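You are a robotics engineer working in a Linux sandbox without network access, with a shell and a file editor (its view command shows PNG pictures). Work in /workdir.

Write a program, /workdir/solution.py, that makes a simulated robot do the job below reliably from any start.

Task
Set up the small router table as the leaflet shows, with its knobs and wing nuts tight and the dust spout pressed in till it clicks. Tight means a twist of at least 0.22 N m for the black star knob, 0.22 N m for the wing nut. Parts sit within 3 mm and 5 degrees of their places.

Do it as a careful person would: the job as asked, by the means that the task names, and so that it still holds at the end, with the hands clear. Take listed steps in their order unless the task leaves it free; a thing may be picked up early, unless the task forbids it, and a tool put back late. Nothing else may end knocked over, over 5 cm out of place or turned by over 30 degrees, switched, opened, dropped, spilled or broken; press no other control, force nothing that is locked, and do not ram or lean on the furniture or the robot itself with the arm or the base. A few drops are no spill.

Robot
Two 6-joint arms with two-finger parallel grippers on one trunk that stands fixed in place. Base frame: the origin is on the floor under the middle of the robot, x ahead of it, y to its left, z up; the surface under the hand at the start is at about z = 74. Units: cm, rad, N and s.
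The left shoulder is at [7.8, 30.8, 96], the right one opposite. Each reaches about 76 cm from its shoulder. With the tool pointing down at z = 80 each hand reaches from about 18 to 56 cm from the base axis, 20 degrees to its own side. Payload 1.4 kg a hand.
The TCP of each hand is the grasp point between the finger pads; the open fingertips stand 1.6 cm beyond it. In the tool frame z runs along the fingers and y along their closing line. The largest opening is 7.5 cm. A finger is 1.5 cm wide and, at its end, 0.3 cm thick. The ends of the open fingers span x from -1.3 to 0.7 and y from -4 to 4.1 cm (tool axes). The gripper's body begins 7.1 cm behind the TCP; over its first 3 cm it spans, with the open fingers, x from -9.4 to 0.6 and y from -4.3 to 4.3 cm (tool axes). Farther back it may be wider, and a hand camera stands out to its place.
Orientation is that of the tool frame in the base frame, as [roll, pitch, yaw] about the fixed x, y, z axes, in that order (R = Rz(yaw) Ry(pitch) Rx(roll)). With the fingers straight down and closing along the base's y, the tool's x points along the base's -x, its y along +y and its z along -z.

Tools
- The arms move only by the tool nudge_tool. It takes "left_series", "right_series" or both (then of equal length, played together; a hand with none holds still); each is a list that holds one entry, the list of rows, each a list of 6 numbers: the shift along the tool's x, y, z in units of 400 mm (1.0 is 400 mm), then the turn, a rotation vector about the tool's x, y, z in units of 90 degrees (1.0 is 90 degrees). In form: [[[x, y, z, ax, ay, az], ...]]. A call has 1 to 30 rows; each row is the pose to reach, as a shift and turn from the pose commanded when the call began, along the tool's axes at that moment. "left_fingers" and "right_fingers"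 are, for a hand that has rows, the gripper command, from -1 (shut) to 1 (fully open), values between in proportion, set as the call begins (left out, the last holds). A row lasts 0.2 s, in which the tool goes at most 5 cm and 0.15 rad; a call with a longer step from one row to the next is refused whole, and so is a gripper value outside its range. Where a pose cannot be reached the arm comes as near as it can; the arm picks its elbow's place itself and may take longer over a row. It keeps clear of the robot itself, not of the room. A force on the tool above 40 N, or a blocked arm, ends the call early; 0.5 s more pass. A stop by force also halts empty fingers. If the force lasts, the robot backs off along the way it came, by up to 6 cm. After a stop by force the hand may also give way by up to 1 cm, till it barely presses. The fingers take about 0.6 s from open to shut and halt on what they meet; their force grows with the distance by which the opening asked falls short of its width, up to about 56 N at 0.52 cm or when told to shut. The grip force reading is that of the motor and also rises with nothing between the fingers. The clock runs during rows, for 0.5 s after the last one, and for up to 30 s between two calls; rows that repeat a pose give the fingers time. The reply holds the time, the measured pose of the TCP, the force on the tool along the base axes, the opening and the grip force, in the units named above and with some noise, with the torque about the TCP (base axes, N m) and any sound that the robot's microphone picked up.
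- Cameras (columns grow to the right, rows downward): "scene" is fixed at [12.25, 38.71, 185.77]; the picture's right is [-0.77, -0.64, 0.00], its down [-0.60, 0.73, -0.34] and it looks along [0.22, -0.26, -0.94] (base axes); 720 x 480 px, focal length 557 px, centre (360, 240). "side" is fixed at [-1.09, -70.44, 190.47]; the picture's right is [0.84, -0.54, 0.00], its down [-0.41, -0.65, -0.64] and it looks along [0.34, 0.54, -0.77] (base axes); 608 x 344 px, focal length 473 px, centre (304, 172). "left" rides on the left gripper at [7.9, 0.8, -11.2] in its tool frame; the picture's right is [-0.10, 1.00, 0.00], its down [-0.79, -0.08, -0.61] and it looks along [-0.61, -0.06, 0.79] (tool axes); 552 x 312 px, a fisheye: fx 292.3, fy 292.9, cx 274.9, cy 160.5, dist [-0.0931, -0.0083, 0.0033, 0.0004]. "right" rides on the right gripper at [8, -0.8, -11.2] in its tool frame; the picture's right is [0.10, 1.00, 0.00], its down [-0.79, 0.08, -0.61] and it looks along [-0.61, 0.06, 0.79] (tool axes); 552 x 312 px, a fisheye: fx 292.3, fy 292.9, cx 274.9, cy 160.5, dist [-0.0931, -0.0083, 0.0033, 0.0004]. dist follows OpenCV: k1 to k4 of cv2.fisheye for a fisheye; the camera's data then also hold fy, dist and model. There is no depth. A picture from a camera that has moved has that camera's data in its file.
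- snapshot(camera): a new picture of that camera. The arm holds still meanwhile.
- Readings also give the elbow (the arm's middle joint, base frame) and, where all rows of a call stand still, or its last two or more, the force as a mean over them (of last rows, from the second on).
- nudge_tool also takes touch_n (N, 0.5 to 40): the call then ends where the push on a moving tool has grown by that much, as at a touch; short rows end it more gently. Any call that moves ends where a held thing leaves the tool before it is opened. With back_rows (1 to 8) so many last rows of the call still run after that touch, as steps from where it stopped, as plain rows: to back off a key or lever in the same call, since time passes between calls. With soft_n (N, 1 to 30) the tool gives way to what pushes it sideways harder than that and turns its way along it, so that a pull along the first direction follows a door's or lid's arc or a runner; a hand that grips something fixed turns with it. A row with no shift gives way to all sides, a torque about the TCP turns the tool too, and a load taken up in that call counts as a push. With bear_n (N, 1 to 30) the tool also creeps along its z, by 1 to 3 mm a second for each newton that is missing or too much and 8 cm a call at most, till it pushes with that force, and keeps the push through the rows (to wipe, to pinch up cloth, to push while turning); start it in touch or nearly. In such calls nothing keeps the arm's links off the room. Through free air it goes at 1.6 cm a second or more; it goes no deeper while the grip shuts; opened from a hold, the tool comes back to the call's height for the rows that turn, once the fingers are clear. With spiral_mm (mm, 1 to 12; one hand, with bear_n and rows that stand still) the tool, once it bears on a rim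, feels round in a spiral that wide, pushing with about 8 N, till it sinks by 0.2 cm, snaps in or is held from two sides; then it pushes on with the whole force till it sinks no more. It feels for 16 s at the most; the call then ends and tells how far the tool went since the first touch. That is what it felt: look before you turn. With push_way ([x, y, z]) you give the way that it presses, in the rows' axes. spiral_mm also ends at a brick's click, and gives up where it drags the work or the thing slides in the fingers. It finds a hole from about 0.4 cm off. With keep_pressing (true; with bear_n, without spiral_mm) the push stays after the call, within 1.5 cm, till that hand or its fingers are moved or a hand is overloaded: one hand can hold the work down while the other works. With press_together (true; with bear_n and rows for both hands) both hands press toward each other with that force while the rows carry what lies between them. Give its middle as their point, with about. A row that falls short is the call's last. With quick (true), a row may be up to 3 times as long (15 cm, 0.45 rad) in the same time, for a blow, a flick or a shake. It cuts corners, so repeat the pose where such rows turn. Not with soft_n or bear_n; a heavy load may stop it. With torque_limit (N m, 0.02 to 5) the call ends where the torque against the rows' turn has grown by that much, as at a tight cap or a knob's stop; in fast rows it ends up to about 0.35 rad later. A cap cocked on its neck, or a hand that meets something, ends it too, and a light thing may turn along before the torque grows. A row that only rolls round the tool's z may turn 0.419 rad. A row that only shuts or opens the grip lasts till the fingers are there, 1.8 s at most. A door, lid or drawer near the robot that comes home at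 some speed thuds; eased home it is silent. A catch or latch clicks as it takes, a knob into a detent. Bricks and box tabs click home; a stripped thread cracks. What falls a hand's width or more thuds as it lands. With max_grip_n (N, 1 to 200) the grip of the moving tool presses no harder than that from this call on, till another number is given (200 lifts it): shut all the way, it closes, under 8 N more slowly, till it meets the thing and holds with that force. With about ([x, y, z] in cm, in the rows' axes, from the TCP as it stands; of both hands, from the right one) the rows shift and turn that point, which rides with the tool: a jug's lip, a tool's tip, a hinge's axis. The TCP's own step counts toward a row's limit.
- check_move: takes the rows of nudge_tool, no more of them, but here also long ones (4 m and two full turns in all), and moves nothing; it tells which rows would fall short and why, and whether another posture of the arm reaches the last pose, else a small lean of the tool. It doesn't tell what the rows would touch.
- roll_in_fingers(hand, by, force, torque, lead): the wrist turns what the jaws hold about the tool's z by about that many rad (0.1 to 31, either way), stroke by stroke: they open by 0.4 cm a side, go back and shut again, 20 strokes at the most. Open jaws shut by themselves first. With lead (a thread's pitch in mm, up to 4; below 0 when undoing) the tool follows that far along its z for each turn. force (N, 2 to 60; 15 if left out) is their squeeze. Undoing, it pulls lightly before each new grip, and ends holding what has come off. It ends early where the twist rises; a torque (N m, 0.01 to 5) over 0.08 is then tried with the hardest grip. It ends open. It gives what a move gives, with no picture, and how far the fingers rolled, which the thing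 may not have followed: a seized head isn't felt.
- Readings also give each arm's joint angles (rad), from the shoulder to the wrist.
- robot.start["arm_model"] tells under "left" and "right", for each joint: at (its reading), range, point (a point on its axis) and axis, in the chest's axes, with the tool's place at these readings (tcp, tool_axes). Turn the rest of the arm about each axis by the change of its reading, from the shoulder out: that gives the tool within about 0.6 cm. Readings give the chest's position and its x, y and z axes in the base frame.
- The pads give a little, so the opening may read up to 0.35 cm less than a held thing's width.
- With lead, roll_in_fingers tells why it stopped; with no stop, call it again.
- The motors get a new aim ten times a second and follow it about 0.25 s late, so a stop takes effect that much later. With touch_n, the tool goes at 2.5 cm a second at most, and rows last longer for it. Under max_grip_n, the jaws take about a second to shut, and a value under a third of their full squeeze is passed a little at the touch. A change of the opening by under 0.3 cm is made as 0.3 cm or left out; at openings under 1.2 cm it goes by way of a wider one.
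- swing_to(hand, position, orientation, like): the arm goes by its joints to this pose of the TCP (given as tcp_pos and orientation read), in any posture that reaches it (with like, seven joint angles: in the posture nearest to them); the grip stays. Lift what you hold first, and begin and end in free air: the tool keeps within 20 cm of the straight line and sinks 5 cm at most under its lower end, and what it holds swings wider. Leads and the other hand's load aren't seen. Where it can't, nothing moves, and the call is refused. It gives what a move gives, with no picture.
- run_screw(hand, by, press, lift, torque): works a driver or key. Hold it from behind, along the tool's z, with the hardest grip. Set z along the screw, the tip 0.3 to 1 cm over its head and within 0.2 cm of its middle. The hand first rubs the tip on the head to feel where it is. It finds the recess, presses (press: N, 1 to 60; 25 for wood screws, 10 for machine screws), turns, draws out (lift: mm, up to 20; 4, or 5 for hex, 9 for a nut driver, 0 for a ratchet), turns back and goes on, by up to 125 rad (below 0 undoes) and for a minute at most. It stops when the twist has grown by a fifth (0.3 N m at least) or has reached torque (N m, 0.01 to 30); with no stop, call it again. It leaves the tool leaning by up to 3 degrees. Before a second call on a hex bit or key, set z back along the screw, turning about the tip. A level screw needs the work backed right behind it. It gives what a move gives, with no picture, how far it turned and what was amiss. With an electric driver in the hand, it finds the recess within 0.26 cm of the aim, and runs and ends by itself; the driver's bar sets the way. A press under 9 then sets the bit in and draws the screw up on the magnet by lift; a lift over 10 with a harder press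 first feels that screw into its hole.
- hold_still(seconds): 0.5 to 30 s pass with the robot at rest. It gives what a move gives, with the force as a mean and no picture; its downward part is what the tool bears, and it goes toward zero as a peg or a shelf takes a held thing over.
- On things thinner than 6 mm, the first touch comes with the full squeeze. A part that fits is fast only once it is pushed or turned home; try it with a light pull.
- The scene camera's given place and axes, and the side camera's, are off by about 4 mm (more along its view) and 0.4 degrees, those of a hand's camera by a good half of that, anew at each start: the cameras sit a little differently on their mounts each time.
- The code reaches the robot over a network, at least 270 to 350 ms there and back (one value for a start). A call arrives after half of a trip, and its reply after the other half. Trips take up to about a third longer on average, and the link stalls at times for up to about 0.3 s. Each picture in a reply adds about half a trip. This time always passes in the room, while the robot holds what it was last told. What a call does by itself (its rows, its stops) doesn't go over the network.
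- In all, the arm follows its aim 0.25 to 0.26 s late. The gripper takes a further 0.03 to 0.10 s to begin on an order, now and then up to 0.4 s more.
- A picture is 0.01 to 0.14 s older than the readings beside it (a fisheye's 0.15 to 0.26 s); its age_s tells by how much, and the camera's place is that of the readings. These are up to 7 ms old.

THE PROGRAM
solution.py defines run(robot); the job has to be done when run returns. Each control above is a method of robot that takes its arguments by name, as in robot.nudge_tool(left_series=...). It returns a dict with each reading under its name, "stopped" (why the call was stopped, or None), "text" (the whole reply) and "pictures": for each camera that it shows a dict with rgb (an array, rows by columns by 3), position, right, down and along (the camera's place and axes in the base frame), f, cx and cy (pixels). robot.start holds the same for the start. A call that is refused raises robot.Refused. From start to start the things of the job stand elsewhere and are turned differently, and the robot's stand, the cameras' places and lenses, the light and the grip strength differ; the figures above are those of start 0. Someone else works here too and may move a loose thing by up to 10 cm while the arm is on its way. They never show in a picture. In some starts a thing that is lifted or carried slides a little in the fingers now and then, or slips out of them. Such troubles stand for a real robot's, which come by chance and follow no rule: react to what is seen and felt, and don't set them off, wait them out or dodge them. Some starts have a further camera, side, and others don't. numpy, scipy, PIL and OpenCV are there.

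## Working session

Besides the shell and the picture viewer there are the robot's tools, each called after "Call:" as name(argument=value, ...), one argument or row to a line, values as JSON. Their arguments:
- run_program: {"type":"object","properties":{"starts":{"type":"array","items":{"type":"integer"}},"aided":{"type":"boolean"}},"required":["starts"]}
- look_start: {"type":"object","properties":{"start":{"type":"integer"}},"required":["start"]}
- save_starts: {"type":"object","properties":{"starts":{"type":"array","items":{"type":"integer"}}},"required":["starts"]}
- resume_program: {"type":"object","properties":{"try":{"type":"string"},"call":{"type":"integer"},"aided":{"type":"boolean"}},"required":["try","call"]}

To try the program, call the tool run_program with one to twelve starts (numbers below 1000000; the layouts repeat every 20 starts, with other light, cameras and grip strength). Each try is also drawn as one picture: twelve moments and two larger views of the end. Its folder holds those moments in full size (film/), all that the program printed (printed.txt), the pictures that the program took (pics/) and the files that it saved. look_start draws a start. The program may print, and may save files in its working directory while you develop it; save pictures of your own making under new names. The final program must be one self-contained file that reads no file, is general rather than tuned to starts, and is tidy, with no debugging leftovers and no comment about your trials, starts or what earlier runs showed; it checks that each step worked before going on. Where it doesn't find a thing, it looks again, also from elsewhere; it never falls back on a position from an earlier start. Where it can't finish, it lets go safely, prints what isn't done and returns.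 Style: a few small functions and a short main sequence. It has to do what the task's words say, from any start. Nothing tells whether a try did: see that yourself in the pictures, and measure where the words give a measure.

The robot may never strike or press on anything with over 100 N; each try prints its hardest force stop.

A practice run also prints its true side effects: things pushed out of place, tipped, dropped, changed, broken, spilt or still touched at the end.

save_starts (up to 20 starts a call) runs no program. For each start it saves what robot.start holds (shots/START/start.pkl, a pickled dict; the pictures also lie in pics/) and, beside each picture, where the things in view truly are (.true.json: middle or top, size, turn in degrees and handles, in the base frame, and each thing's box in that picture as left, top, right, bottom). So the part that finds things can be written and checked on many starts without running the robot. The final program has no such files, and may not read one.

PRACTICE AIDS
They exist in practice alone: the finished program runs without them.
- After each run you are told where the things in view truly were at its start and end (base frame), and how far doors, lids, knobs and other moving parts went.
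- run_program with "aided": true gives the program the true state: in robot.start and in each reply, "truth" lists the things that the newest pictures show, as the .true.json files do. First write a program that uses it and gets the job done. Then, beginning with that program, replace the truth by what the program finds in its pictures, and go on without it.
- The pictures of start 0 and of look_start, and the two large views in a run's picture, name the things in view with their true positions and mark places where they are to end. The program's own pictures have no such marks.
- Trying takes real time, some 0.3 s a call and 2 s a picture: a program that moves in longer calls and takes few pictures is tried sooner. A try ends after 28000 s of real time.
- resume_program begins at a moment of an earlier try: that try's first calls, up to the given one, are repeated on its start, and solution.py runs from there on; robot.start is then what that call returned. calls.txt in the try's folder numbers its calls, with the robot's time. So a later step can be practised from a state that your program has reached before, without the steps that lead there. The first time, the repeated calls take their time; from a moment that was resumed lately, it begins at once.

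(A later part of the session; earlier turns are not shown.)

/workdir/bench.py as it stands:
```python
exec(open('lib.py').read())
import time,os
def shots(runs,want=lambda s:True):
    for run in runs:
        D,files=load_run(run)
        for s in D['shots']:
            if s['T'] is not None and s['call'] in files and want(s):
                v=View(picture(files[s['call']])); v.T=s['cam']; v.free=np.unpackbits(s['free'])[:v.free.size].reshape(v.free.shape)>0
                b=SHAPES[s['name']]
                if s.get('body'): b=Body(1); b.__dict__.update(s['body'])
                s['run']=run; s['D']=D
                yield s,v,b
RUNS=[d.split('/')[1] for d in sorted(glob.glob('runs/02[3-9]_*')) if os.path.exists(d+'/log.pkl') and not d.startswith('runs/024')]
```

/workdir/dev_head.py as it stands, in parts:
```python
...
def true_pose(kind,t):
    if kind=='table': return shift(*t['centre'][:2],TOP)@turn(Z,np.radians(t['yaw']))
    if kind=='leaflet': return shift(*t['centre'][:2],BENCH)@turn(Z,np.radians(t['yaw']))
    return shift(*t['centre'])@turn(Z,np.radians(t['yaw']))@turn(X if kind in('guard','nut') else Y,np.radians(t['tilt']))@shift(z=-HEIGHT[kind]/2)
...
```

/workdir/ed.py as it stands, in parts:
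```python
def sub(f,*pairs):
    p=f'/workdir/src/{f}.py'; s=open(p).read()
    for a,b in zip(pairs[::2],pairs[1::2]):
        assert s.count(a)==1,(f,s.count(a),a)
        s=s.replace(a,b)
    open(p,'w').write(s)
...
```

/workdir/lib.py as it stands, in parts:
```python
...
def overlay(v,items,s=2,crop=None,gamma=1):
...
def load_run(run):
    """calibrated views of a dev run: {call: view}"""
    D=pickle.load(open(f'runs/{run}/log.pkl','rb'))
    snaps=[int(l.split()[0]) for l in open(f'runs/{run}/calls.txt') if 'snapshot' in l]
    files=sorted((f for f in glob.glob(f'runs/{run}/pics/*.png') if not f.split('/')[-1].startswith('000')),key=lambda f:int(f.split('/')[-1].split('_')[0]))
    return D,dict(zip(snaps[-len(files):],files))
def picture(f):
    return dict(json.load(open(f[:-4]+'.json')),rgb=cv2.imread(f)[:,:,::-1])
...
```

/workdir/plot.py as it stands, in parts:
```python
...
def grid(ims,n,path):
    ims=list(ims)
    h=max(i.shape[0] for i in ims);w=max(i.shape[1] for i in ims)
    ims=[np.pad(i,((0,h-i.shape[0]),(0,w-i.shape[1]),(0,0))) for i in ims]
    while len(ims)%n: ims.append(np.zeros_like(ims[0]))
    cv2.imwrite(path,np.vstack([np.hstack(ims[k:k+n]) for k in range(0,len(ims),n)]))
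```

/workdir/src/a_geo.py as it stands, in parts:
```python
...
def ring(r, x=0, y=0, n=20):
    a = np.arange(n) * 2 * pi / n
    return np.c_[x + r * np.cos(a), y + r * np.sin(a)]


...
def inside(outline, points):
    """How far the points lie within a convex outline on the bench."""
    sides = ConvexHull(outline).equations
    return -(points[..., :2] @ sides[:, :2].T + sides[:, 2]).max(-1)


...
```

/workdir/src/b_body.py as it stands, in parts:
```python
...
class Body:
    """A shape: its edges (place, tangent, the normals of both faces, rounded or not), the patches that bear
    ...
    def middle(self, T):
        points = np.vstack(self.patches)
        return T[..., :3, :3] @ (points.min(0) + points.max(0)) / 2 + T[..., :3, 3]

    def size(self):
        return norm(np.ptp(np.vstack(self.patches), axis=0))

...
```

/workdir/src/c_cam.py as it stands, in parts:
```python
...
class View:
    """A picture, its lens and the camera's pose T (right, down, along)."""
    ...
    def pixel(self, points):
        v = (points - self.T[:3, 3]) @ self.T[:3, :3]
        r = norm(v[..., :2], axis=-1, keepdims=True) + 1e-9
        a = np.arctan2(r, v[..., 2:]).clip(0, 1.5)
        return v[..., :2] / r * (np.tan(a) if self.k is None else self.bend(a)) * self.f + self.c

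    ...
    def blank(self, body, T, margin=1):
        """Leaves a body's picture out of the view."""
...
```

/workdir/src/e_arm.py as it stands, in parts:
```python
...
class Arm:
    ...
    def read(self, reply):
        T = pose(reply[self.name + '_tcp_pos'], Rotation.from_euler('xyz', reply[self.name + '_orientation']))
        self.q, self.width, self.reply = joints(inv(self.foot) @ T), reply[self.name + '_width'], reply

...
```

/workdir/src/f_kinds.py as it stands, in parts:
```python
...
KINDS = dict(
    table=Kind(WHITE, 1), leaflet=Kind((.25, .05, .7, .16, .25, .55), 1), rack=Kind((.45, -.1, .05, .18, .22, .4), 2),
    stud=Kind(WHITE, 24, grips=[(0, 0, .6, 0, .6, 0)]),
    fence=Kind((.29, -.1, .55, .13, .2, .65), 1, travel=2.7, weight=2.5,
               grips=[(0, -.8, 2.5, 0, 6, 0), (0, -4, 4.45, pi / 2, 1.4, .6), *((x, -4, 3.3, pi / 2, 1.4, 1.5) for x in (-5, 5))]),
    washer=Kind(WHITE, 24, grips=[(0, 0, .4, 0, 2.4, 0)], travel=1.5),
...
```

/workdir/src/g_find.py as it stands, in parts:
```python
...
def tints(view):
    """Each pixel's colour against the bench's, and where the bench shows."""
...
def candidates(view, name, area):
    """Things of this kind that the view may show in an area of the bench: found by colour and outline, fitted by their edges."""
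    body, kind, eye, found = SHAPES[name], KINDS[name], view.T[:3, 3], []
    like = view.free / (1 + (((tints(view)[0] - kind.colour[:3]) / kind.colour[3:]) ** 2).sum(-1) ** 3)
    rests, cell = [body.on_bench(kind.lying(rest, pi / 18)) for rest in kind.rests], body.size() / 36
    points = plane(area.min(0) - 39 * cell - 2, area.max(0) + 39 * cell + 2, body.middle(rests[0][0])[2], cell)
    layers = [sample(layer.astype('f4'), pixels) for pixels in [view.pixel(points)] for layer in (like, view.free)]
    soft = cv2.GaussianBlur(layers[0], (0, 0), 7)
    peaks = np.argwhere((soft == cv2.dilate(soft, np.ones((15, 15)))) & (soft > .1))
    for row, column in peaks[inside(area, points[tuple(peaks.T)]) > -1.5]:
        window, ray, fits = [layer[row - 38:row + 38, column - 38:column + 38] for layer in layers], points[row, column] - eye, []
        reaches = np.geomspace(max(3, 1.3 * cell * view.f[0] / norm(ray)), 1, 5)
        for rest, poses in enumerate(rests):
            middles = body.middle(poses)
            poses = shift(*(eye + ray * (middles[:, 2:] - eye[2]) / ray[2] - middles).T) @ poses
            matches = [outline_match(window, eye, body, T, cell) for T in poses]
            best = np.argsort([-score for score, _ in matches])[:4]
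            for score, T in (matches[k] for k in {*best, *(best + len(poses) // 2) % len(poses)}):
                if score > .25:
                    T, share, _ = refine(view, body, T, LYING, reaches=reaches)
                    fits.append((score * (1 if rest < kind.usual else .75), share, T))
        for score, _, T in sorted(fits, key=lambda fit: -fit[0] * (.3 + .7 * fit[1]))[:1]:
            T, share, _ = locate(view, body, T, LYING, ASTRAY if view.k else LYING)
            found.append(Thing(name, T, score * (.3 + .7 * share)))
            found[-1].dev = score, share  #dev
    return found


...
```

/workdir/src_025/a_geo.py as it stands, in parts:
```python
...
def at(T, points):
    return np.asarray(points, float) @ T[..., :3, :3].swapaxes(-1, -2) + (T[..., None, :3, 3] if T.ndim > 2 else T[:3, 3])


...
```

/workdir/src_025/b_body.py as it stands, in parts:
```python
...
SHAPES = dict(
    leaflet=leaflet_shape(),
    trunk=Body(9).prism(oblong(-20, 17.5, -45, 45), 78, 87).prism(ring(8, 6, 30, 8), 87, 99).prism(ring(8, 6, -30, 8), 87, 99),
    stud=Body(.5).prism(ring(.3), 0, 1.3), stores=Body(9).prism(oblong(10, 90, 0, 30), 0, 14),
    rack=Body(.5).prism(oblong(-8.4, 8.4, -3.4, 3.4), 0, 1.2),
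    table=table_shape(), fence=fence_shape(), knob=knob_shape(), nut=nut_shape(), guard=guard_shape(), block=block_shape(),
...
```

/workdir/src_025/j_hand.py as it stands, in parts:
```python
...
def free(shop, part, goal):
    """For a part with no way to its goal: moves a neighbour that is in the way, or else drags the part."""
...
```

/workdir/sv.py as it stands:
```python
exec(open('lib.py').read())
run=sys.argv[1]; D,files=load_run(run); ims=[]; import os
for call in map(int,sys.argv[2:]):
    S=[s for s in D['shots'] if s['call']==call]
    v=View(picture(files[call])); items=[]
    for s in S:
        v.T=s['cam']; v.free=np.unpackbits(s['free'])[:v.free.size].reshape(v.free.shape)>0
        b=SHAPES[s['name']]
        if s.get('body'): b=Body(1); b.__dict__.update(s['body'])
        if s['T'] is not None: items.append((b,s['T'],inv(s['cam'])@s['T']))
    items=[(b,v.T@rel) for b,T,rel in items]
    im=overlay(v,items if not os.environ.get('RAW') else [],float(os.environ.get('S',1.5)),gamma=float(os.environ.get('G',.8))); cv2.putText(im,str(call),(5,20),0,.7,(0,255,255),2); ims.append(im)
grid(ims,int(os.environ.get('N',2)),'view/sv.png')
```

```bash
cd /workdir && grep -v "EXTRA {'stops\|follow\|route" runs/025_start10/log.txt | awk -F'[][]' '{split($2,a," "); if (a[1]>=185 && a[1]<=256) print}' | cut -c1-250; grep -n "spout" runs/025_start10/printed.txt | head; ls runs/025_start10 runs/025_start18 | head -30
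```

```text
[185 578] examine spout [41.94  1.6  76.6 ]
[190 601]    noted spout [42.35  1.32 76.67] 0.58 [0.8  0.61] [-3.46  3.23  0.66] tilt 0.2/0 yaw 10.2/87.0
[190 601]    noted guard [47.43 -4.09 75.3 ] 0.3 [0.43 0.57] [-3.69  4.06  0.02] tilt 20.3/21 yaw 51.4/51.0
[190 601] plan spout [42.35  1.32] 159 cost 1.7 left first 0.0 to goal 0.2 lean 11.0 10.0
[192 613] part spout share 0.4 moved [-1.25 -0.97 -4.25 -0.07  0.09 -0.34] truth [-4.67  2.29 -3.58] tilt 0.3/0 yaw 9.8/87.0
[192 613] learn left 1.2 [ 0.    0.   -3.58 -2.63  4.85  0.  ]
[194 615] part spout share 0.71 moved [-0.28 -0.07  0.33  0.18 -0.06 -0.71] truth [-2.91  3.43  0.33] tilt 0.2/0 yaw 9.1/87.0
[194 615] learn left 0.0 [ 0.    0.    0.33 -0.36  3.68 -0.  ]
[196 620] grip spout 3.28 F [-1.0, 1.7, 4.3] M [-0.01, 0.08, 0.05] w 3.28 lag [ -9.  23.  20. -21. -16.  13.]
[198 622] held spout share 0.77 moved [-0.67 -0.19 -0.21 -0.01 -2.54 -0.01] truth [-1.09  5.38  1.18] tilt 2.7/0 yaw 9.0/86.0 w 3.28
[198 622] STATE held
[201 631] table left share 0.76 sd [0.09 0.18 0.19 2.05 1.37 1.34]
[201 631] learn left 5.0 [ 1.58  1.21 -0.45 -1.55  9.51  1.46]
[201 631] held spout share 0.62 moved [ 0.32 -0.15  0.34 -0.11  1.22  0.03] truth [-3.09  7.17 -0.01] tilt 0.9/2 yaw 54.5/132.0 w 3.28
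[203 633] table left share 0.78 sd [0.1  0.19 0.19 1.94 1.39 1.38]
[203 633] learn left 2.3 [-0.3   0.66 -0.76  1.78  6.06 -1.9 ]
[203 633] held spout share 0.63 moved [ 1.89  0.01  0.01  0.05  4.86 -0.01] truth [-3.41  6.09 -1.36] tilt 5.1/2 yaw 54.5/132.0 w 3.28
[207 640] peck spout 0 [ 1.13  0.74  5.15  4.94 -5.88  1.14] F [-0.3, -0.1, 1.5] M [0.06, 0.01, -0.01] w 3.28 lag [  7.  29.   8. -12.  21.   2.] TRUE [ 1.7  -0.51  5.  ] tilt 3 yaw 77.0
[208 642] press 0 [ 0.87 -0.76  1.78  3.12 -0.76 -2.78] F [1.2, 0.7, 5.2] M [0.05, 0.09, 0.01] w 3.28 lag [  2.  25.  28. -33.  19.  16.]
[209 643] press 5 [ 0.55  0.58  1.43  3.03 -4.87  0.47] F [4.8, -0.6, 5.6] M [0.09, 0.08, 0.02] w 3.28 lag [  6.  -7.  30. -22.  19.   1.]
[210 645] press 10 [ 1.09 -0.6  -0.83  2.86 -4.84 -1.57] F [-4.0, 0.1, 11.3] M [0.09, -0.01, 0.02] w 3.28 lag [ 2. 81. 25.  6. 18.  1.]
[211 646] press 15 [ 0.01  1.09 -0.42  5.07  2.12  0.73] F [-3.3, -0.8, 9.0] M [0.09, -0.04, 0.03] w 3.28 lag [ 6. 69. 30. 21. 19. 17.]
[212 648] press 20 [  0.51   0.62  -0.95   2.62 -10.35  -3.54] F [3.0, 0.1, 16.8] M [0.12, 0.09, -0.03] w 3.28 lag [ 0. 75. 59. -4. 17. -3.]
[213 650] press 25 [-0.74  0.7  -3.89  5.34 11.19 -2.07] F [-1.7, 0.2, 24.3] M [0.18, -0.14, -0.06] w 3.28 lag [  1. 146.  65.  19.  18. -17.]
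[214 651] press 30 [-1.83  1.14 -4.2   5.22  3.54 -0.74] F [3.3, -0.4, 25.2] M [0.23, 0.1, -0.03] w 3.28 lag [  0. 118.  92.  -9.  18. -17.]
[215 653] EXTRA {'stopped': 'stopped in row 4 (left hand): the arm was blocked; the commanded pose is now the measured one', 'stops so far': 1, 'stopped in row 4 (left hand)': 'the arm was blocked; the commanded pose is now the measured one'}
[215 653] STOP {'stopped': 'stopped in row 4 (left hand): the arm was blocked; the commanded pose is now the measured one', 'stopped in row 4 (left hand)': 'the arm was blocked; the commanded pose is now the measured one'} F [-0.8, 0.4, 7.3] M [0.03,
[216 654] TROUBLE the left arm was stopped
[221 671] held spout share 0.55 moved [-1.29 -0.02  0.03  0.02 -3.28  0.  ] truth [-5.01  7.38  0.02] tilt 3.2/3 yaw -75.1/2.0 w 3.28
[233 694] table seen scene 0.5108629 [-0.11 -0.16  0.    0.    0.    0.  ]
[233 694]    noted rack [57.36 -2.77 74.59] 0.76 [0.84 0.86] None
[233 694]    noted block [ 37.39 -20.72  75.79] 0.7 [0.7  0.98] [-4.14  6.78 -0.1 ] tilt 0.3/0 yaw 53.1/-125.0
[233 694]    noted washer [43.53  7.2  74.4 ] 0.68 [0.68 1.  ] [-3.72  4.98 -0.04] tilt 0.0/0 yaw 10.0/166.0
[233 694]    noted riser [38.67 63.45 74.6 ] 0.67 [0.78 0.81] [-3.26  4.5  -0.04] tilt 0.1/0 yaw 26.9/-153.0
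[233 694]    noted featherboard [62.67 78.19 74.6 ] 0.67 [0.79 0.78] [-3.34  3.87  0.04] tilt 0.2/0 yaw -156.2/-156.0
[233 694]    noted washer [35.46 -9.09 74.4 ] 0.67 [0.7  0.94] [-3.36  6.06 -0.02] tilt 0.0/0 yaw 0.0/137.0
[233 694]    noted guard [47.38 -3.88 75.29] 0.64 [0.67 0.94] [-4.18  6.16 -0.09] tilt 20.9/21 yaw 50.6/51.0
[233 694]    noted knob [ 45.66 -14.93  75.17] 0.59 [0.66 0.86] [-4.42  5.65 -0.01] tilt 0.1/0 yaw 38.7/97.0
[233 694]    noted nut [66.91 -6.02 74.62] 0.59 [0.63 0.91] [-4.8   4.92 -0.83] tilt 90.0/90 yaw 158.7/159.0
[233 694]    noted nut [ 52.6  -18.68  74.62] 0.55 [0.64 0.78] [-5.06  6.08 -0.82] tilt 90.0/90 yaw -22.7/-28.0
[233 694]    noted knob [47.31 53.72 75.17] 0.44 [0.5  0.82] [149.08 470.19  -0.03] tilt 0.1/0 yaw 50.4/-100.0
[234 694] table seen side 0.49353427 [-0.1  -0.12  0.    0.    0.   -0.  ]
[234 694]    noted rack [57.71 -2.26 74.59] 0.69 [0.87 0.71] None
[234 694]    noted knob [32.21  7.4  75.17] 0.54 [0.63 0.78] [-1.91  6.99 -0.01] tilt 0.1/0 yaw 20.8/-100.0
[234 694]    noted spout [47.15 53.5  76.56] 0.27 [0.3  0.85] [-4.54  2.02 -0.36] tilt 0.4/0 yaw 0.1/2.0
[234 694] examine spout [47.15 53.5  76.56]
[236 711]    noted spout [47.17 53.72 76.69] 0.59 [0.71 0.76] [-4.32  4.18  0.86] tilt 0.4/0 yaw -0.4/2.0
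[236 711] plan spout [47.17 53.72] 154 cost 1.7 left first 0.0 to goal 0.2 lean 10.0 10.0
[238 721] part spout share 0.82 moved [-0.17  1.03 -1.14  0.27  0.14 -3.93] truth [-4.42  5.08 -0.28] tilt 0.1/0 yaw -4.3/2.0
[238 721] learn left 0.0 [ 0.    0.   -0.28 -1.81  0.67 -0.  ]
[240 723] part spout share 0.79 moved [-0.48  1.7  -0.07  0.13  0.02 -2.94] truth [-4.76  6.59 -0.07] tilt 0.1/0 yaw -7.3/2.0
[240 723] learn left 0.0 [ 0.    0.   -0.07  0.56  0.99  0.  ]
[242 728] grip spout 3.34 F [1.1, -1.9, 5.2] M [0.01, 0.0, 0.01] w 3.34 lag [  8.  28.  14. -17. -15.  18.]
[244 730] held spout share 0.58 moved [-0.42 -0.35  0.21 -0.11  0.13  0.06] truth [-3.63  4.59 -0.01] tilt 0.2/0 yaw -7.4/2.0 w 3.34
[244 730] STATE held
[247 739] table left share 0.76 sd [0.08 0.18 0.2  1.61 1.49 1.4 ]
[247 739] learn left 7.2 [ 0.3  -3.25  0.29 -4.6   9.79 -1.05]
[247 739] held spout share 0.6 moved [-0.3  -0.05  0.55  0.01 -0.09 -0.02] truth [-2.77  3.54  0.28] tilt 0.2/0 yaw -50.7/-42.0 w 3.34
[249 741] table left share 0.77 sd [0.08 0.18 0.19 1.62 1.46 1.4 ]
[249 741] learn left 3.4 [-0.39 -0.26 -0.75 -4.29  7.17  3.22]
[249 741] held spout share 0.59 moved [ 0.25  0.03 -0.14  0.05  0.23 -0.01] truth [-2.91  3.28 -0.98] tilt 1.0/1 yaw -50.5/-42.0 w 3.34
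[253 746] peck spout 0 [  3.18   0.31  12.41  -1.6  -11.85   0.1 ] F [4.8, 0.3, 7.4] M [0.03, 0.0, 0.06] w 3.34 lag [ -8.  -1.  34. -34. -17.  15.] TRUE [ 3.7  -0.51 12.  ] tilt 0 yaw 8.0
[256 750] peck spout 1 [-1.55  0.45 11.65  0.42  6.13  0.79] F [3.1, 1.2, 11.9] M [0.07, 0.25, -0.03] w 3.34 lag [ -7.  29.  35. -51.  16. -16.] TRUE [-1.3  -0.51 12.  ] tilt 1 yaw 8.0
runs/025_start10:
calls.txt
film
film.png
log.pkl
log.txt
pics
printed.txt
solution.py

runs/025_start18:
calls.txt
film
film.png
log.pkl
log.txt
pics
printed.txt
solution.py
```

```bash
cd /workdir && grep -v "EXTRA {'stops\|route" runs/025_start18/log.txt | awk -F'[][]' '{split($2,a," "); if (a[1]>=140 && a[1]<=175) print}' | cut -c1-250; sed -n 150,162p runs/025_start18/calls.txt | cut -c1-300
```

```text
[140 429] held spout share 0.68 moved [-0.87  0.07 -0.16  0.05 -3.32 -0.01] truth [-6.89  8.31 -0.64] tilt 3.7/0 yaw -3.3/90.0 w 3.28
[140 429] STATE held
[142 441]    follow left 29 miss [-1.34  2.24 -3.33  4.49  8.81 -1.42]
[143 442]    follow left 2 miss [ 1.22  1.09 -0.1  -0.1  -1.61  8.36]
[144 442] table left share 0.7 sd [0.12 0.14 0.22 1.62 1.84 1.11]
[144 442] learn left 2.1 [ 0.02  0.6   0.51 -1.3   6.36 -0.86]
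[144 442] held spout share 0.51 moved [ 0.53 -0.01  0.22 -0.03  1.35 -0.  ] truth [-4.95  7.92 -0.35] tilt 1.2/3 yaw -162.9/-70.0 w 3.28
[145 444]    follow left 2 miss [ 1.15  0.7   0.04  2.48 -7.72 -2.27]
[146 444] table left share 0.73 sd [0.13 0.14 0.24 1.64 1.79 1.14]
[146 444] learn left 2.2 [-0.54  0.99 -0.38 -1.75  5.89  2.39]
[146 444] held spout share 0.44 moved [ 0.45 -0.02  0.31 -0.09  1.6   0.02] truth [-5.5   8.88 -1.08] tilt 1.5/2 yaw -163.6/-71.0 w 3.28
[147 446]    follow left 3 miss [ 1.31 -0.6   0.32  2.97 -1.27 -0.87]
[148 448]    follow left 2 miss [ 0.3   0.12  0.62  3.38 -0.35  1.37]
[149 450]    follow left 6 miss [ 0.32  0.05 -1.07  1.52 -3.76 -2.81]
[150 450] peck spout 0 [ 0.46  0.1   4.95  1.52 -3.76 -2.81] F [-0.3, -0.7, 1.6] M [0.12, 0.06, 0.03] w 3.28 lag [  1.  26.   9. -15.  18.  14.] TRUE [0.53 0.2  5.  ] tilt 0 yaw 92.0
[151 452]    follow left 3 miss [ 0.29  0.29  1.43  0.51 -2.1  -1.17]
[151 452] press 0 [ 0.37  0.3   0.94  0.51 -2.1  -1.17] F [-0.1, -0.4, 3.8] M [0.03, 0.03, -0.04] w 3.28 lag [ -0.  27.  17. -26.  17. -18.]
[152 454]    follow left 2 miss [ 0.13 -0.32  0.93  1.75 -2.9  -1.5 ]
[152 454] press 5 [ 0.24 -0.26  0.43  1.75 -2.9  -1.5 ] F [0.1, 0.9, 8.4] M [-0.03, -0.02, 0.0] w 3.28 lag [  1.  50.  30. -28.   4. -16.]
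[153 455]    follow left 2 miss [ 0.17 -0.33  0.52 -0.52  0.72  0.37]
[153 455] press 10 [ 0.14 -0.35  0.01 -0.52  0.72  0.37] F [-2.9, 0.0, 12.3] M [-0.03, -0.08, 0.02] w 3.28 lag [  7.  69.  29. -10.  23.   1.]
[154 457]    follow left 2 miss [ 0.36  0.25  0.33  0.21 -1.92  2.36]
[154 457] press 15 [ 0.44  0.27 -0.16  0.21 -1.92  2.36] F [1.4, -0.2, 17.2] M [-0.02, -0.03, -0.01] w 3.28 lag [ -0.  62.  59. -36.   9.   1.]
[155 458]    follow left 2 miss [ 0.81 -0.48 -0.01  1.43 -2.12 -1.32]
[155 458] press 20 [ 0.89 -0.43 -0.51  1.43 -2.12 -1.32] F [-1.2, -0.4, 16.1] M [-0.06, -0.15, 0.03] w 3.28 lag [ 1. 82. 57.  6. 14. 16.]
[156 460] EXTRA {'heard': 'snap'}
[156 460]    follow left 2 miss [-1.46  0.16 -2.5  -2.94 -0.03 -0.55]
[156 460] press 25 [-1.46  0.04 -3.   -2.94 -0.03 -0.55] F [6.0, -0.5, 20.3] M [0.01, 0.36, 0.06] w 3.28 lag [ 5. 79. 73. 12. 31. -1.]
[157 461]    follow left 2 miss [-1.42 -0.92 -5.75  3.87 21.79 -2.04]
[157 461] press 30 [-2.29 -0.78 -6.35  3.87 21.79 -2.04] F [-5.5, -0.4, 27.6] M [0.05, -0.86, -0.08] w 3.28 lag [  2. 138.  75. -11.   2. -16.]
[158 463]    follow left 4 miss [-2.53  0.22 -3.93 -1.75  9.29  0.41]
[158 463] press 35 [-2.9   0.15 -4.46 -1.75  9.29  0.41] F [2.5, -0.4, 29.2] M [-0.04, 0.33, 0.04] w 3.28 lag [  5. 118. 105. -51.  19.  -0.]
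[158 463] TROUBLE the spout does not go home
[160 466]    follow left 6 miss [-0.86 -0.02 -8.97  1.78 10.02  1.15]
[162 476]    follow left 35 miss [ 13.63  14.74  19.69  21.92 -34.99   8.99]
[163 476] held spout share 0.68 moved [-0.15  0.05 -0.18  0.02 -0.17  0.  ] truth [-8.18  5.93 -0.01] tilt 2.5/3 yaw -89.5/3.0 w 3.28
[164 479]    follow left 6 miss [ 12.35  12.1   41.99  17.93 -41.71  15.43]
[165 484]    follow left 17 miss [ 12.15  11.7   48.99  16.58 -43.1   15.02]
[167 488]    follow left 6 miss [ 2.97 -0.1   3.06 -2.43 -2.45  8.71]
[169 492]    follow left 5 miss [  8.84 -10.32   0.12 -50.73 -23.83   8.57]
[174 508]    follow left 46 miss [ 0.17  0.78  0.71  9.23  2.22 -5.13]
[175 508] table seen scene 0.8343977 [-0.04 -0.1   0.    0.    0.    0.  ]
[175 508]    noted washer [22.52 21.51 74.4 ] 0.74 [0.74 1.  ] [-5.79  8.06 -0.02] tilt 0.0/0 yaw 10.0/99.0
[175 508]    noted riser [34.76 67.7  74.59] 0.69 [0.78 0.83] [-7.39  8.97 -0.11] tilt 0.0/0 yaw 112.4/112.0
[175 508]    noted block [ 61.19 -14.21  75.78] 0.67 [0.72 0.89] [-6.12 10.89 -0.18] tilt 0.3/0 yaw 21.5/21.0
[175 508]    noted featherboard [48.94 70.67 74.59] 0.66 [0.82 0.71] [-7.63  8.72 -0.07] tilt 0.1/0 yaw -91.8/-92.0
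[175 508]    noted rack [47.39 -7.37 74.6 ] 0.61 [0.76 0.71] None
[175 508]    noted nut [ 24.1  -23.4   74.62] 0.58 [0.61 0.94] [-5.04  8.13 -0.81] tilt 90.1/90 yaw -162.1/-160.0
[175 508]    noted knob [24.79  2.25 75.17] 0.53 [0.62 0.78] [-4.13  6.48  0.01] tilt 0.0/0 yaw 43.5/-88.0
[175 508]    noted nut [36.78  0.1  74.62] 0.49 [0.55 0.85] [-5.03  8.93 -0.81] tilt 90.0/90 yaw 79.6/80.0
[175 508]    noted guard [53.47 -5.13 75.3 ] 0.46 [0.67 0.55] [-0.29  6.66 -8.04] tilt 21.2/7 yaw -162.6/-158.0
[175 508]    noted spout [ 31.34 -14.63  76.59] 0.4 [0.66 0.45] [  4.41   0.7  -35.09] tilt 0.1/16 yaw 0.2/-1.0
[175 508]    noted knob [27.95 -5.73 75.17] 0.3 [0.49 0.45] [-4.47  7.69 -2.04] tilt 0.0/17 yaw 49.2/-176.0
[175 508]    noted washer [ 26.18 -17.62  74.41] 0.28 [0.4  0.56] [-109.24  -48.16    0.07] tilt 0.0/0 yaw 10.1/-142.0
150 450.5 s snapshot
151 452.4 s nudge_tool
152 453.8 s nudge_tool
153 455.2 s nudge_tool
154 456.7 s nudge_tool
155 458.2 s nudge_tool
156 459.6 s nudge_tool
157 461.1 s nudge_tool
158 462.9 s nudge_tool
159 464.0 s swing_to
160 466.3 s nudge_tool
161 472.0 s nudge_tool
162 476.5 s nudge_tool
```

```bash
cd /workdir && RAW=1 S=1.2 python3 sv.py 025_start18 37 42 47 52 && cp view/sv.png view/a.png && grep -v "follow\|route\|learn" runs/025_start18/log.txt | sed -n 1,75p | cut -c1-200
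```

```text
[6 18] table seen scene 0.8055708 [0. 0. 0. 0. 0. 0.]
[6 18]    noted washer [22.52 21.51 74.4 ] 0.74 [0.74 1.  ] [-5.78  8.06 -0.02] tilt 0.0/0 yaw 10.0/99.0
[6 18]    noted rack [47.39 -7.37 74.6 ] 0.72 [0.82 0.82] None
[6 18]    noted riser [34.76 67.7  74.59] 0.69 [0.78 0.83] [-7.41  8.95 -0.11] tilt 0.0/0 yaw 112.4/112.0
[6 18]    noted washer [ 36.53 -11.85  74.4 ] 0.68 [0.75 0.87] [-5.68  9.55 -0.04] tilt 0.0/0 yaw -0.0/-142.0
[6 18]    noted block [ 61.19 -14.21  75.78] 0.67 [0.73 0.89] [-6.11 10.89 -0.18] tilt 0.2/0 yaw 21.6/21.0
[6 18]    noted featherboard [48.94 70.67 74.59] 0.66 [0.83 0.72] [-7.61  8.71 -0.06] tilt 0.1/0 yaw -91.9/-92.0
[6 18]    noted spout [49.68 58.63 75.93] 0.64 [0.69 0.9 ] [-7.21  8.33  0.34] tilt 94.3/94 yaw -105.3/76.0
[6 18]    noted nut [ 24.1  -23.4   74.62] 0.59 [0.62 0.93] [-5.05  8.11 -0.8 ] tilt 90.1/90 yaw -162.1/-160.0
[6 18]    noted knob [28.07 -5.3  75.17] 0.52 [0.6  0.81] [-5.31  8.01  0.04] tilt 0.1/0 yaw 7.9/-175.0
[6 18]    noted knob [24.71  2.26 75.17] 0.52 [0.61 0.78] [-4.94  6.62  0.  ] tilt 0.1/0 yaw 37.9/-88.0
[6 18]    noted nut [36.78  0.1  74.62] 0.51 [0.56 0.87] [-5.02  8.97 -0.81] tilt 90.0/90 yaw 79.5/80.0
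[6 18]    noted fence [37.36 47.86 76.35] 0.5 [0.75 0.52] [-7.44 12.62 -0.52] tilt 0.3/0 yaw 0.5/3.0
[6 18]    noted guard [53.48 -5.14 75.3 ] 0.47 [0.67 0.57] [-0.23  6.62 -8.04] tilt 21.2/7 yaw -162.7/-158.0
[7 18] table seen side 0.84441954 [-0.15 -1.   -0.    0.    0.    0.  ]
[7 18]    noted rack [47.11 -7.03 74.59] 0.65 [0.84 0.68] None
[9 38] table left share 0.86 sd [0.12 0.11 0.18 1.49 2.08 1.16]
[11 43] table left share 0.89 sd [0.13 0.18 0.27 2.12 3.12 2.5 ]
[13 48] table left share 0.86 sd [0.25 0.29 0.38 2.15 2.45 2.61]
[15 54] table left share 0.86 sd [0.18 0.12 0.17 1.25 1.67 1.4 ]
[17 59] table left share 0.79 sd [0.22 0.16 0.35 1.97 2.69 1.7 ]
[19 63] table left share 0.7 sd [0.14 0.17 0.31 2.38 3.37 1.62]
[23 82] table right share 0.85 sd [0.15 0.22 0.24 1.55 2.42 1.9 ]
[25 87] table right share 0.89 sd [0.16 0.12 0.17 1.39 1.85 1.27]
[27 91] table right share 0.87 sd [0.16 0.12 0.15 1.33 1.55 1.3 ]
[29 96] table right share 0.84 sd [0.12 0.23 0.17 1.36 1.77 1.68]
[31 102] table right share 0.88 sd [0.13 0.19 0.21 1.86 2.3  1.34]
[33 105] table right share 0.83 sd [0.13 0.18 0.21 2.27 2.53 1.39]
[33 105] STATE 0
[33 105] examine fence [37.36 47.86 76.35]
[39 132] table seen scene 0.80293846 [-0.01 -0.    0.    0.    0.    0.  ]
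[39 132]    noted washer [22.52 21.51 74.4 ] 0.74 [0.74 1.  ] [-5.79  8.06 -0.03] tilt 0.0/0 yaw 10.0/99.0
[39 132]    noted rack [47.39 -7.36 74.6 ] 0.71 [0.82 0.81] None
[39 132]    noted riser [34.76 67.69 74.59] 0.7 [0.78 0.85] [-7.41  8.94 -0.1 ] tilt 0.0/0 yaw 112.4/112.0
[39 132]    noted washer [ 36.53 -11.84  74.4 ] 0.68 [0.75 0.87] [-5.66  9.55 -0.04] tilt 0.0/0 yaw -0.0/-142.0
[39 132]    noted block [ 61.19 -14.22  75.78] 0.67 [0.73 0.89] [-6.14 10.84 -0.18] tilt 0.2/0 yaw 21.6/21.0
[39 132]    noted featherboard [48.94 70.67 74.59] 0.66 [0.83 0.72] [-7.64  8.72 -0.08] tilt 0.0/0 yaw -91.9/-92.0
[39 132]    noted spout [49.69 58.65 75.91] 0.65 [0.69 0.91] [-7.05  8.47  0.11] tilt 94.2/94 yaw -103.3/76.0
[39 132]    noted nut [ 24.1  -23.4   74.62] 0.59 [0.62 0.92] [-5.04  8.14 -0.8 ] tilt 90.1/90 yaw -162.0/-160.0
[39 132]    noted knob [28.09 -5.3  75.17] 0.53 [0.6  0.82] [-5.08  8.01  0.05] tilt 0.1/0 yaw 8.1/-175.0
[39 132]    noted knob [24.79  2.26 75.17] 0.51 [0.61 0.77] [-4.05  6.62  0.01] tilt 0.0/0 yaw 43.9/-88.0
[39 132]    noted nut [36.78  0.1  74.62] 0.5 [0.56 0.84] [-5.05  8.96 -0.81] tilt 90.0/90 yaw 79.5/80.0
[39 132]    noted fence [37.35 47.87 76.35] 0.5 [0.75 0.52] [-7.48 12.7  -0.51] tilt 0.3/0 yaw 0.5/3.0
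[39 132]    noted guard [53.48 -5.14 75.3 ] 0.47 [0.67 0.57] [-0.17  6.63 -8.03] tilt 21.2/7 yaw -162.6/-158.0
[40 132] table seen side 0.8263201 [-0.  0.  0.  0.  0.  0.]
[40 132]    noted rack [47.11 -7.03 74.59] 0.66 [0.84 0.69] None
[40 132] examine fence [37.35 47.87 76.35]
[44 157] table seen scene 0.80285835 [-0.01 -0.    0.    0.    0.    0.  ]
[44 157]    noted washer [22.52 21.51 74.4 ] 0.74 [0.74 1.  ] [-5.78  8.07 -0.02] tilt 0.0/0 yaw 10.0/99.0
[44 157]    noted rack [47.39 -7.37 74.6 ] 0.72 [0.83 0.81] None
[44 157]    noted riser [34.76 67.69 74.59] 0.7 [0.78 0.84] [-7.39  8.93 -0.11] tilt 0.0/0 yaw 112.4/112.0
[44 157]    noted washer [ 36.53 -11.85  74.39] 0.67 [0.75 0.85] [-5.65  9.55 -0.06] tilt 0.0/0 yaw -0.0/-142.0
[44 157]    noted block [ 61.19 -14.21  75.78] 0.67 [0.73 0.88] [-6.13 10.86 -0.18] tilt 0.2/0 yaw 21.5/21.0
[44 157]    noted featherboard [48.94 70.67 74.59] 0.66 [0.83 0.72] [-7.63  8.69 -0.06] tilt 0.1/0 yaw -91.8/-92.0
[44 157]    noted spout [49.7  58.65 75.91] 0.65 [0.69 0.9 ] [-7.05  8.45  0.11] tilt 94.2/94 yaw -103.3/76.0
[44 157]    noted nut [ 24.1  -23.4   74.62] 0.58 [0.62 0.92] [-5.03  8.15 -0.81] tilt 90.1/90 yaw -162.0/-160.0
[44 157]    noted knob [28.08 -5.3  75.17] 0.54 [0.61 0.85] [-5.17  7.99  0.05] tilt 0.1/0 yaw 8.0/-175.0
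[44 157]    noted nut [36.78  0.1  74.62] 0.5 [0.56 0.87] [-5.    8.99 -0.81] tilt 90.0/90 yaw 79.4/80.0
[44 157]    noted fence [37.35 47.86 76.35] 0.5 [0.75 0.53] [-7.49 12.61 -0.51] tilt 0.3/0 yaw 0.5/3.0
[44 157]    noted knob [24.71  2.26 75.17] 0.5 [0.61 0.73] [-4.92  6.55  0.  ] tilt 0.1/0 yaw 38.5/-88.0
[44 157]    noted guard [53.48 -5.14 75.3 ] 0.47 [0.67 0.56] [-0.24  6.58 -8.04] tilt 21.2/7 yaw -162.7/-158.0
[45 157] table seen side 0.8284154 [-0.  0.  0.  0.  0.  0.]
[45 157]    noted rack [47.11 -7.03 74.59] 0.65 [0.84 0.68] None
[45 157] examine fence [37.35 47.86 76.35]
[49 183] table seen scene 0.8075406 [-0. -0.  0.  0.  0.  0.]
[49 183]    noted washer [22.52 21.5  74.4 ] 0.74 [0.74 1.  ] [-5.8   8.04 -0.03] tilt 0.0/0 yaw 9.9/99.0
[49 183]    noted rack [47.39 -7.37 74.6 ] 0.72 [0.82 0.82] None
[49 183]    noted riser [34.76 67.7  74.59] 0.69 [0.78 0.84] [-7.39  8.96 -0.11] tilt 0.0/0 yaw 112.4/112.0
[49 183]    noted washer [ 36.53 -11.84  74.4 ] 0.68 [0.75 0.87] [-5.68  9.56 -0.04] tilt 0.0/0 yaw -0.0/-142.0
[49 183]    noted block [ 61.18 -14.21  75.78] 0.68 [0.73 0.89] [-6.16 10.87 -0.18] tilt 0.2/0 yaw 21.6/21.0
[49 183]    noted featherboard [48.94 70.67 74.59] 0.66 [0.83 0.72] [-7.62  8.72 -0.07] tilt 0.1/0 yaw -91.9/-92.0
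[49 183]    noted spout [49.69 58.65 75.91] 0.65 [0.69 0.91] [-7.05  8.48  0.1 ] tilt 94.2/94 yaw -103.2/76.0
[49 183]    noted nut [ 24.1  -23.4   74.62] 0.58 [0.61 0.94] [-5.04  8.12 -0.81] tilt 90.1/90 yaw -162.1/-160.0
[49 183]    noted knob [28.08 -5.3  75.17] 0.53 [0.6  0.82] [-5.22  7.98  0.05] tilt 0.1/0 yaw 8.1/-175.0
[49 183]    noted knob [24.74  2.28 75.17] 0.53 [0.61 0.79] [-4.57  6.75  0.02] tilt 0.1/0 yaw 38.1/-88.0
```

View /workdir/view/a.png

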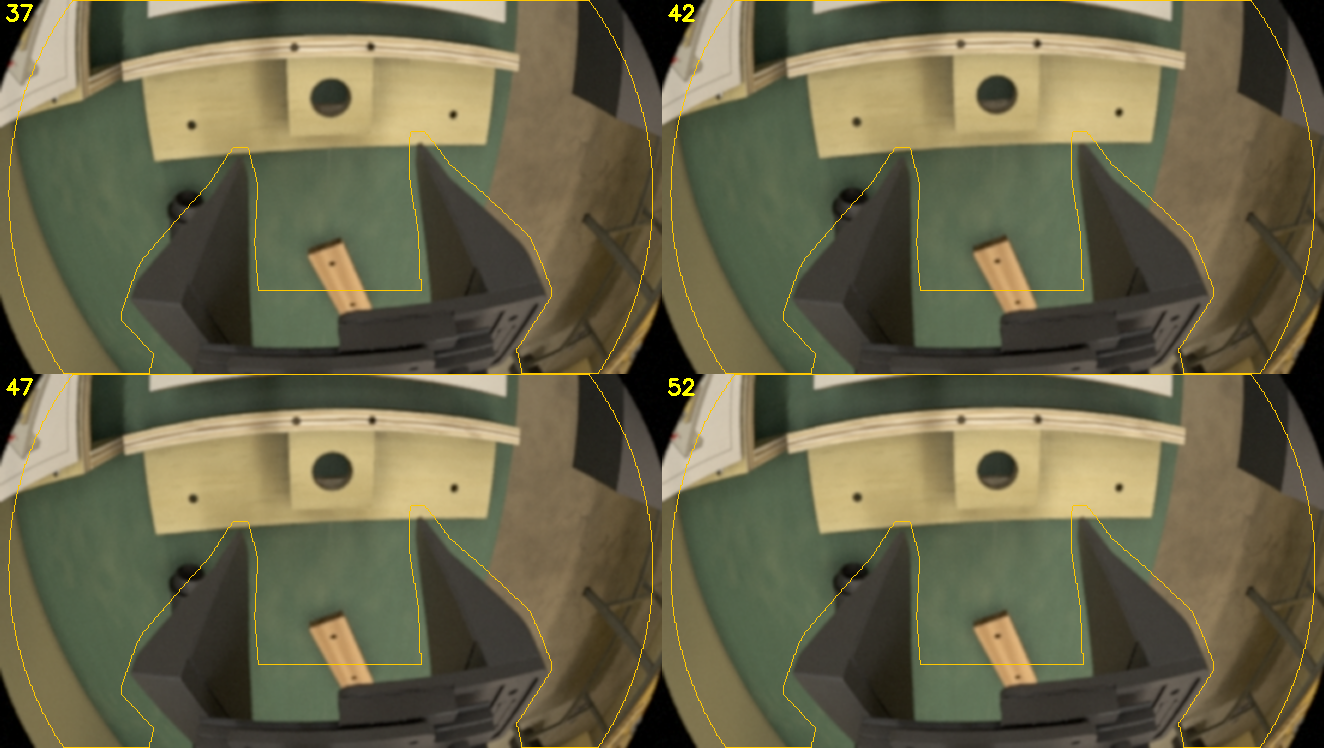

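```bash
cd /workdir && cat > t28.py <<'EOF'
"""debug candidates: t28.py run call name"""
exec(open('bench.py').read())
run,call,name=sys.argv[1],int(sys.argv[2]),sys.argv[3]
D,files=load_run(run); s=[s for s in D['shots'] if s['call']==call and s['tag']=='note'][0]
S=pickle.loads(D['states'][max([k for k in D['states'] if k<=call] or [min(D['states'])])]); bench=S['rest']['bench']
v=View(picture(files[call])); v.T=s['cam']; v.free=np.unpackbits(s['free'])[:v.free.size].reshape(v.free.shape)>0
for t in S['things']:
    if t['name'] in('table','leaflet'):
        b=SHAPES[t['name']]
        if 'body' in t: b=Body(1); b.__dict__.update(t['body'])
        v.blank(b,t['T'])
kind=KINDS[name]; ti=tints(v)[0]
like=v.free/(1+(((ti-kind.colour[:3])/kind.colour[3:])**2).sum(-1)**3)
ims=[overlay(v,[],1.2),cv2.resize(np.dstack([like*255]*3).astype('u1'),None,fx=1.2,fy=1.2)]
for t in s['truth'].get(name,[]):
    T=true_pose(name,t); print('truth',t['centre'],t['yaw'],t['tilt'])
    c=np.array(t['centre']); area=cv2.intersectConvexConvex(bench,ring(8+SHAPES[name].size()/4,*c[:2]).astype('f4'))[1][:,0]
    m=np.zeros(v.free.shape,'u1')
    for p in SHAPES[name].patches: cv2.fillConvexPoly(m,cv2.convexHull(v.pixel(at(T,p)).astype('i4')),1)
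    if (m&v.free).any(): print('colour',np.percentile(ti[(m>0)&v.free],[15,50,85],axis=0).T,kind.colour)
    for n in sys.argv[3:]:
        C=candidates(v,n,area)
        for k in C: print(n,k.middle(),round(k.score,2),np.array(k.dev),'tilt',np.degrees(np.arccos(k.T[2,2].clip(-1,1))).round(),'yaw',np.degrees(np.arctan2(k.T[1,0],k.T[0,0])).round())
        ims.append(overlay(v,[(k.body,k.T) for k in C],1.2))
grid(ims,2,'view/sv.png')
EOF
python3 t28.py 025_start18 37 fence; cp view/sv.png view/a.png; python3 t28.py 025_start4 38 fence
```

```text
truth [38.1, 46.6, 76.4] 3.0 0
colour [[ 0.29  0.3   0.31]
 [-0.16 -0.12  0.01]
 [ 0.39  0.63  0.74]] [ 0.29 -0.1   0.55  0.13  0.2   0.65]
truth [48.6, 41.9, 76.4] -5.0 0
colour [[ 0.27  0.3   0.31]
 [-0.16 -0.12  0.  ]
 [ 0.16  0.57  0.73]] [ 0.29 -0.1   0.55  0.13  0.2   0.65]
```

View /workdir/view/a.png

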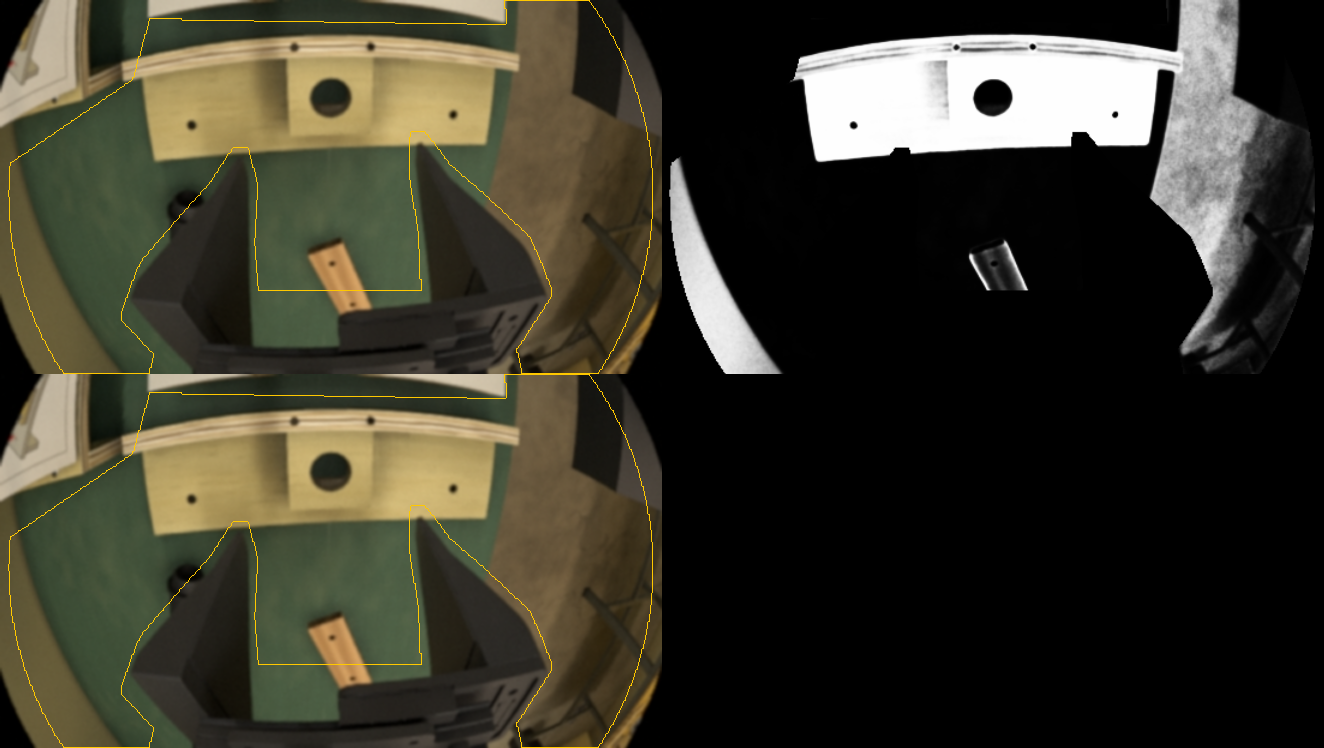

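```bash
cd /workdir && python3 - <<'EOF'
from ed import *
sub('g_find', """    soft = cv2.GaussianBlur(layers[0], (0, 0), 7)
    peaks = np.argwhere((soft == cv2.dilate(soft, np.ones((15, 15)))) & (soft > .1))
    for row, column in peaks[inside(area, points[tuple(peaks.T)]) > -1.5]:
""", """    soft = cv2.GaussianBlur(layers[0] * (inside(area, points) > -1.5), (0, 0), 7)
    for row, column in np.argwhere((soft == cv2.dilate(soft, np.ones((15, 15)))) & (soft > .1)):
""")
EOF
cat ed.py; python3 t28.py 025_start18 37 fence;  python3 t28.py 025_start4 38 fence; python3 t28.py 025_start10 150 spout knob; cp view/sv.png view/a.png;  python3 t28.py 025_start18 189 guard; cp view/sv.png view/b.png
```

```text
def sub(f,*pairs):
    p=f'/workdir/src/{f}.py'; s=open(p).read()
    for a,b in zip(pairs[::2],pairs[1::2]):
        assert s.count(a)==1,(f,s.count(a),a)
        s=s.replace(a,b)
    open(p,'w').write(s)
def cut(f,a,b,new):
    p=f'/workdir/src/{f}.py'; s=open(p).read(); i=s.index(a); j=s.index(b,i+1) if b else len(s)
    open(p,'w').write(s[:i]+new+s[j:])
truth [38.1, 46.6, 76.4] 3.0 0
colour [[ 0.29  0.3   0.31]
 [-0.16 -0.12  0.01]
 [ 0.39  0.63  0.74]] [ 0.29 -0.1   0.55  0.13  0.2   0.65]
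fence [37.3  47.39 76.45] 0.69 [0.72 0.95] tilt 0.0 yaw 3.0
truth [48.6, 41.9, 76.4] -5.0 0
colour [[ 0.27  0.3   0.31]
 [-0.16 -0.12  0.  ]
 [ 0.16  0.57  0.73]] [ 0.29 -0.1   0.55  0.13  0.2   0.65]
fence [47.9  41.05 76.36] 0.61 [0.64 0.93] tilt 0.0 yaw -5.0
truth [37.7, 51.1, 76.6] 46.0 0
colour [[ 0.03  0.15  0.22]
 [ 0.03  0.12  0.18]
 [-1.01 -0.6  -0.2 ]] [ 0.22  0.18 -0.6   0.12  0.15  0.65]
spout [37.13 51.56 76.52] 0.38 [0.5  0.66] tilt 180.0 yaw -169.0
knob [37.08 51.59 75.18] 0.34 [0.65 0.33] tilt 0.0 yaw 1.0
truth [53.5, -5.8, 76.1] -158.0 7
colour [[-0.02  0.74  0.81]
 [-1.01 -0.72 -0.01]
 [-0.9  -0.63  0.32]] [ 0.8  -0.65  0.    0.28  0.6   0.7 ]
guard [52.65 -4.53 75.28] 0.29 [0.55 0.34] tilt 21.0 yaw -162.0
```

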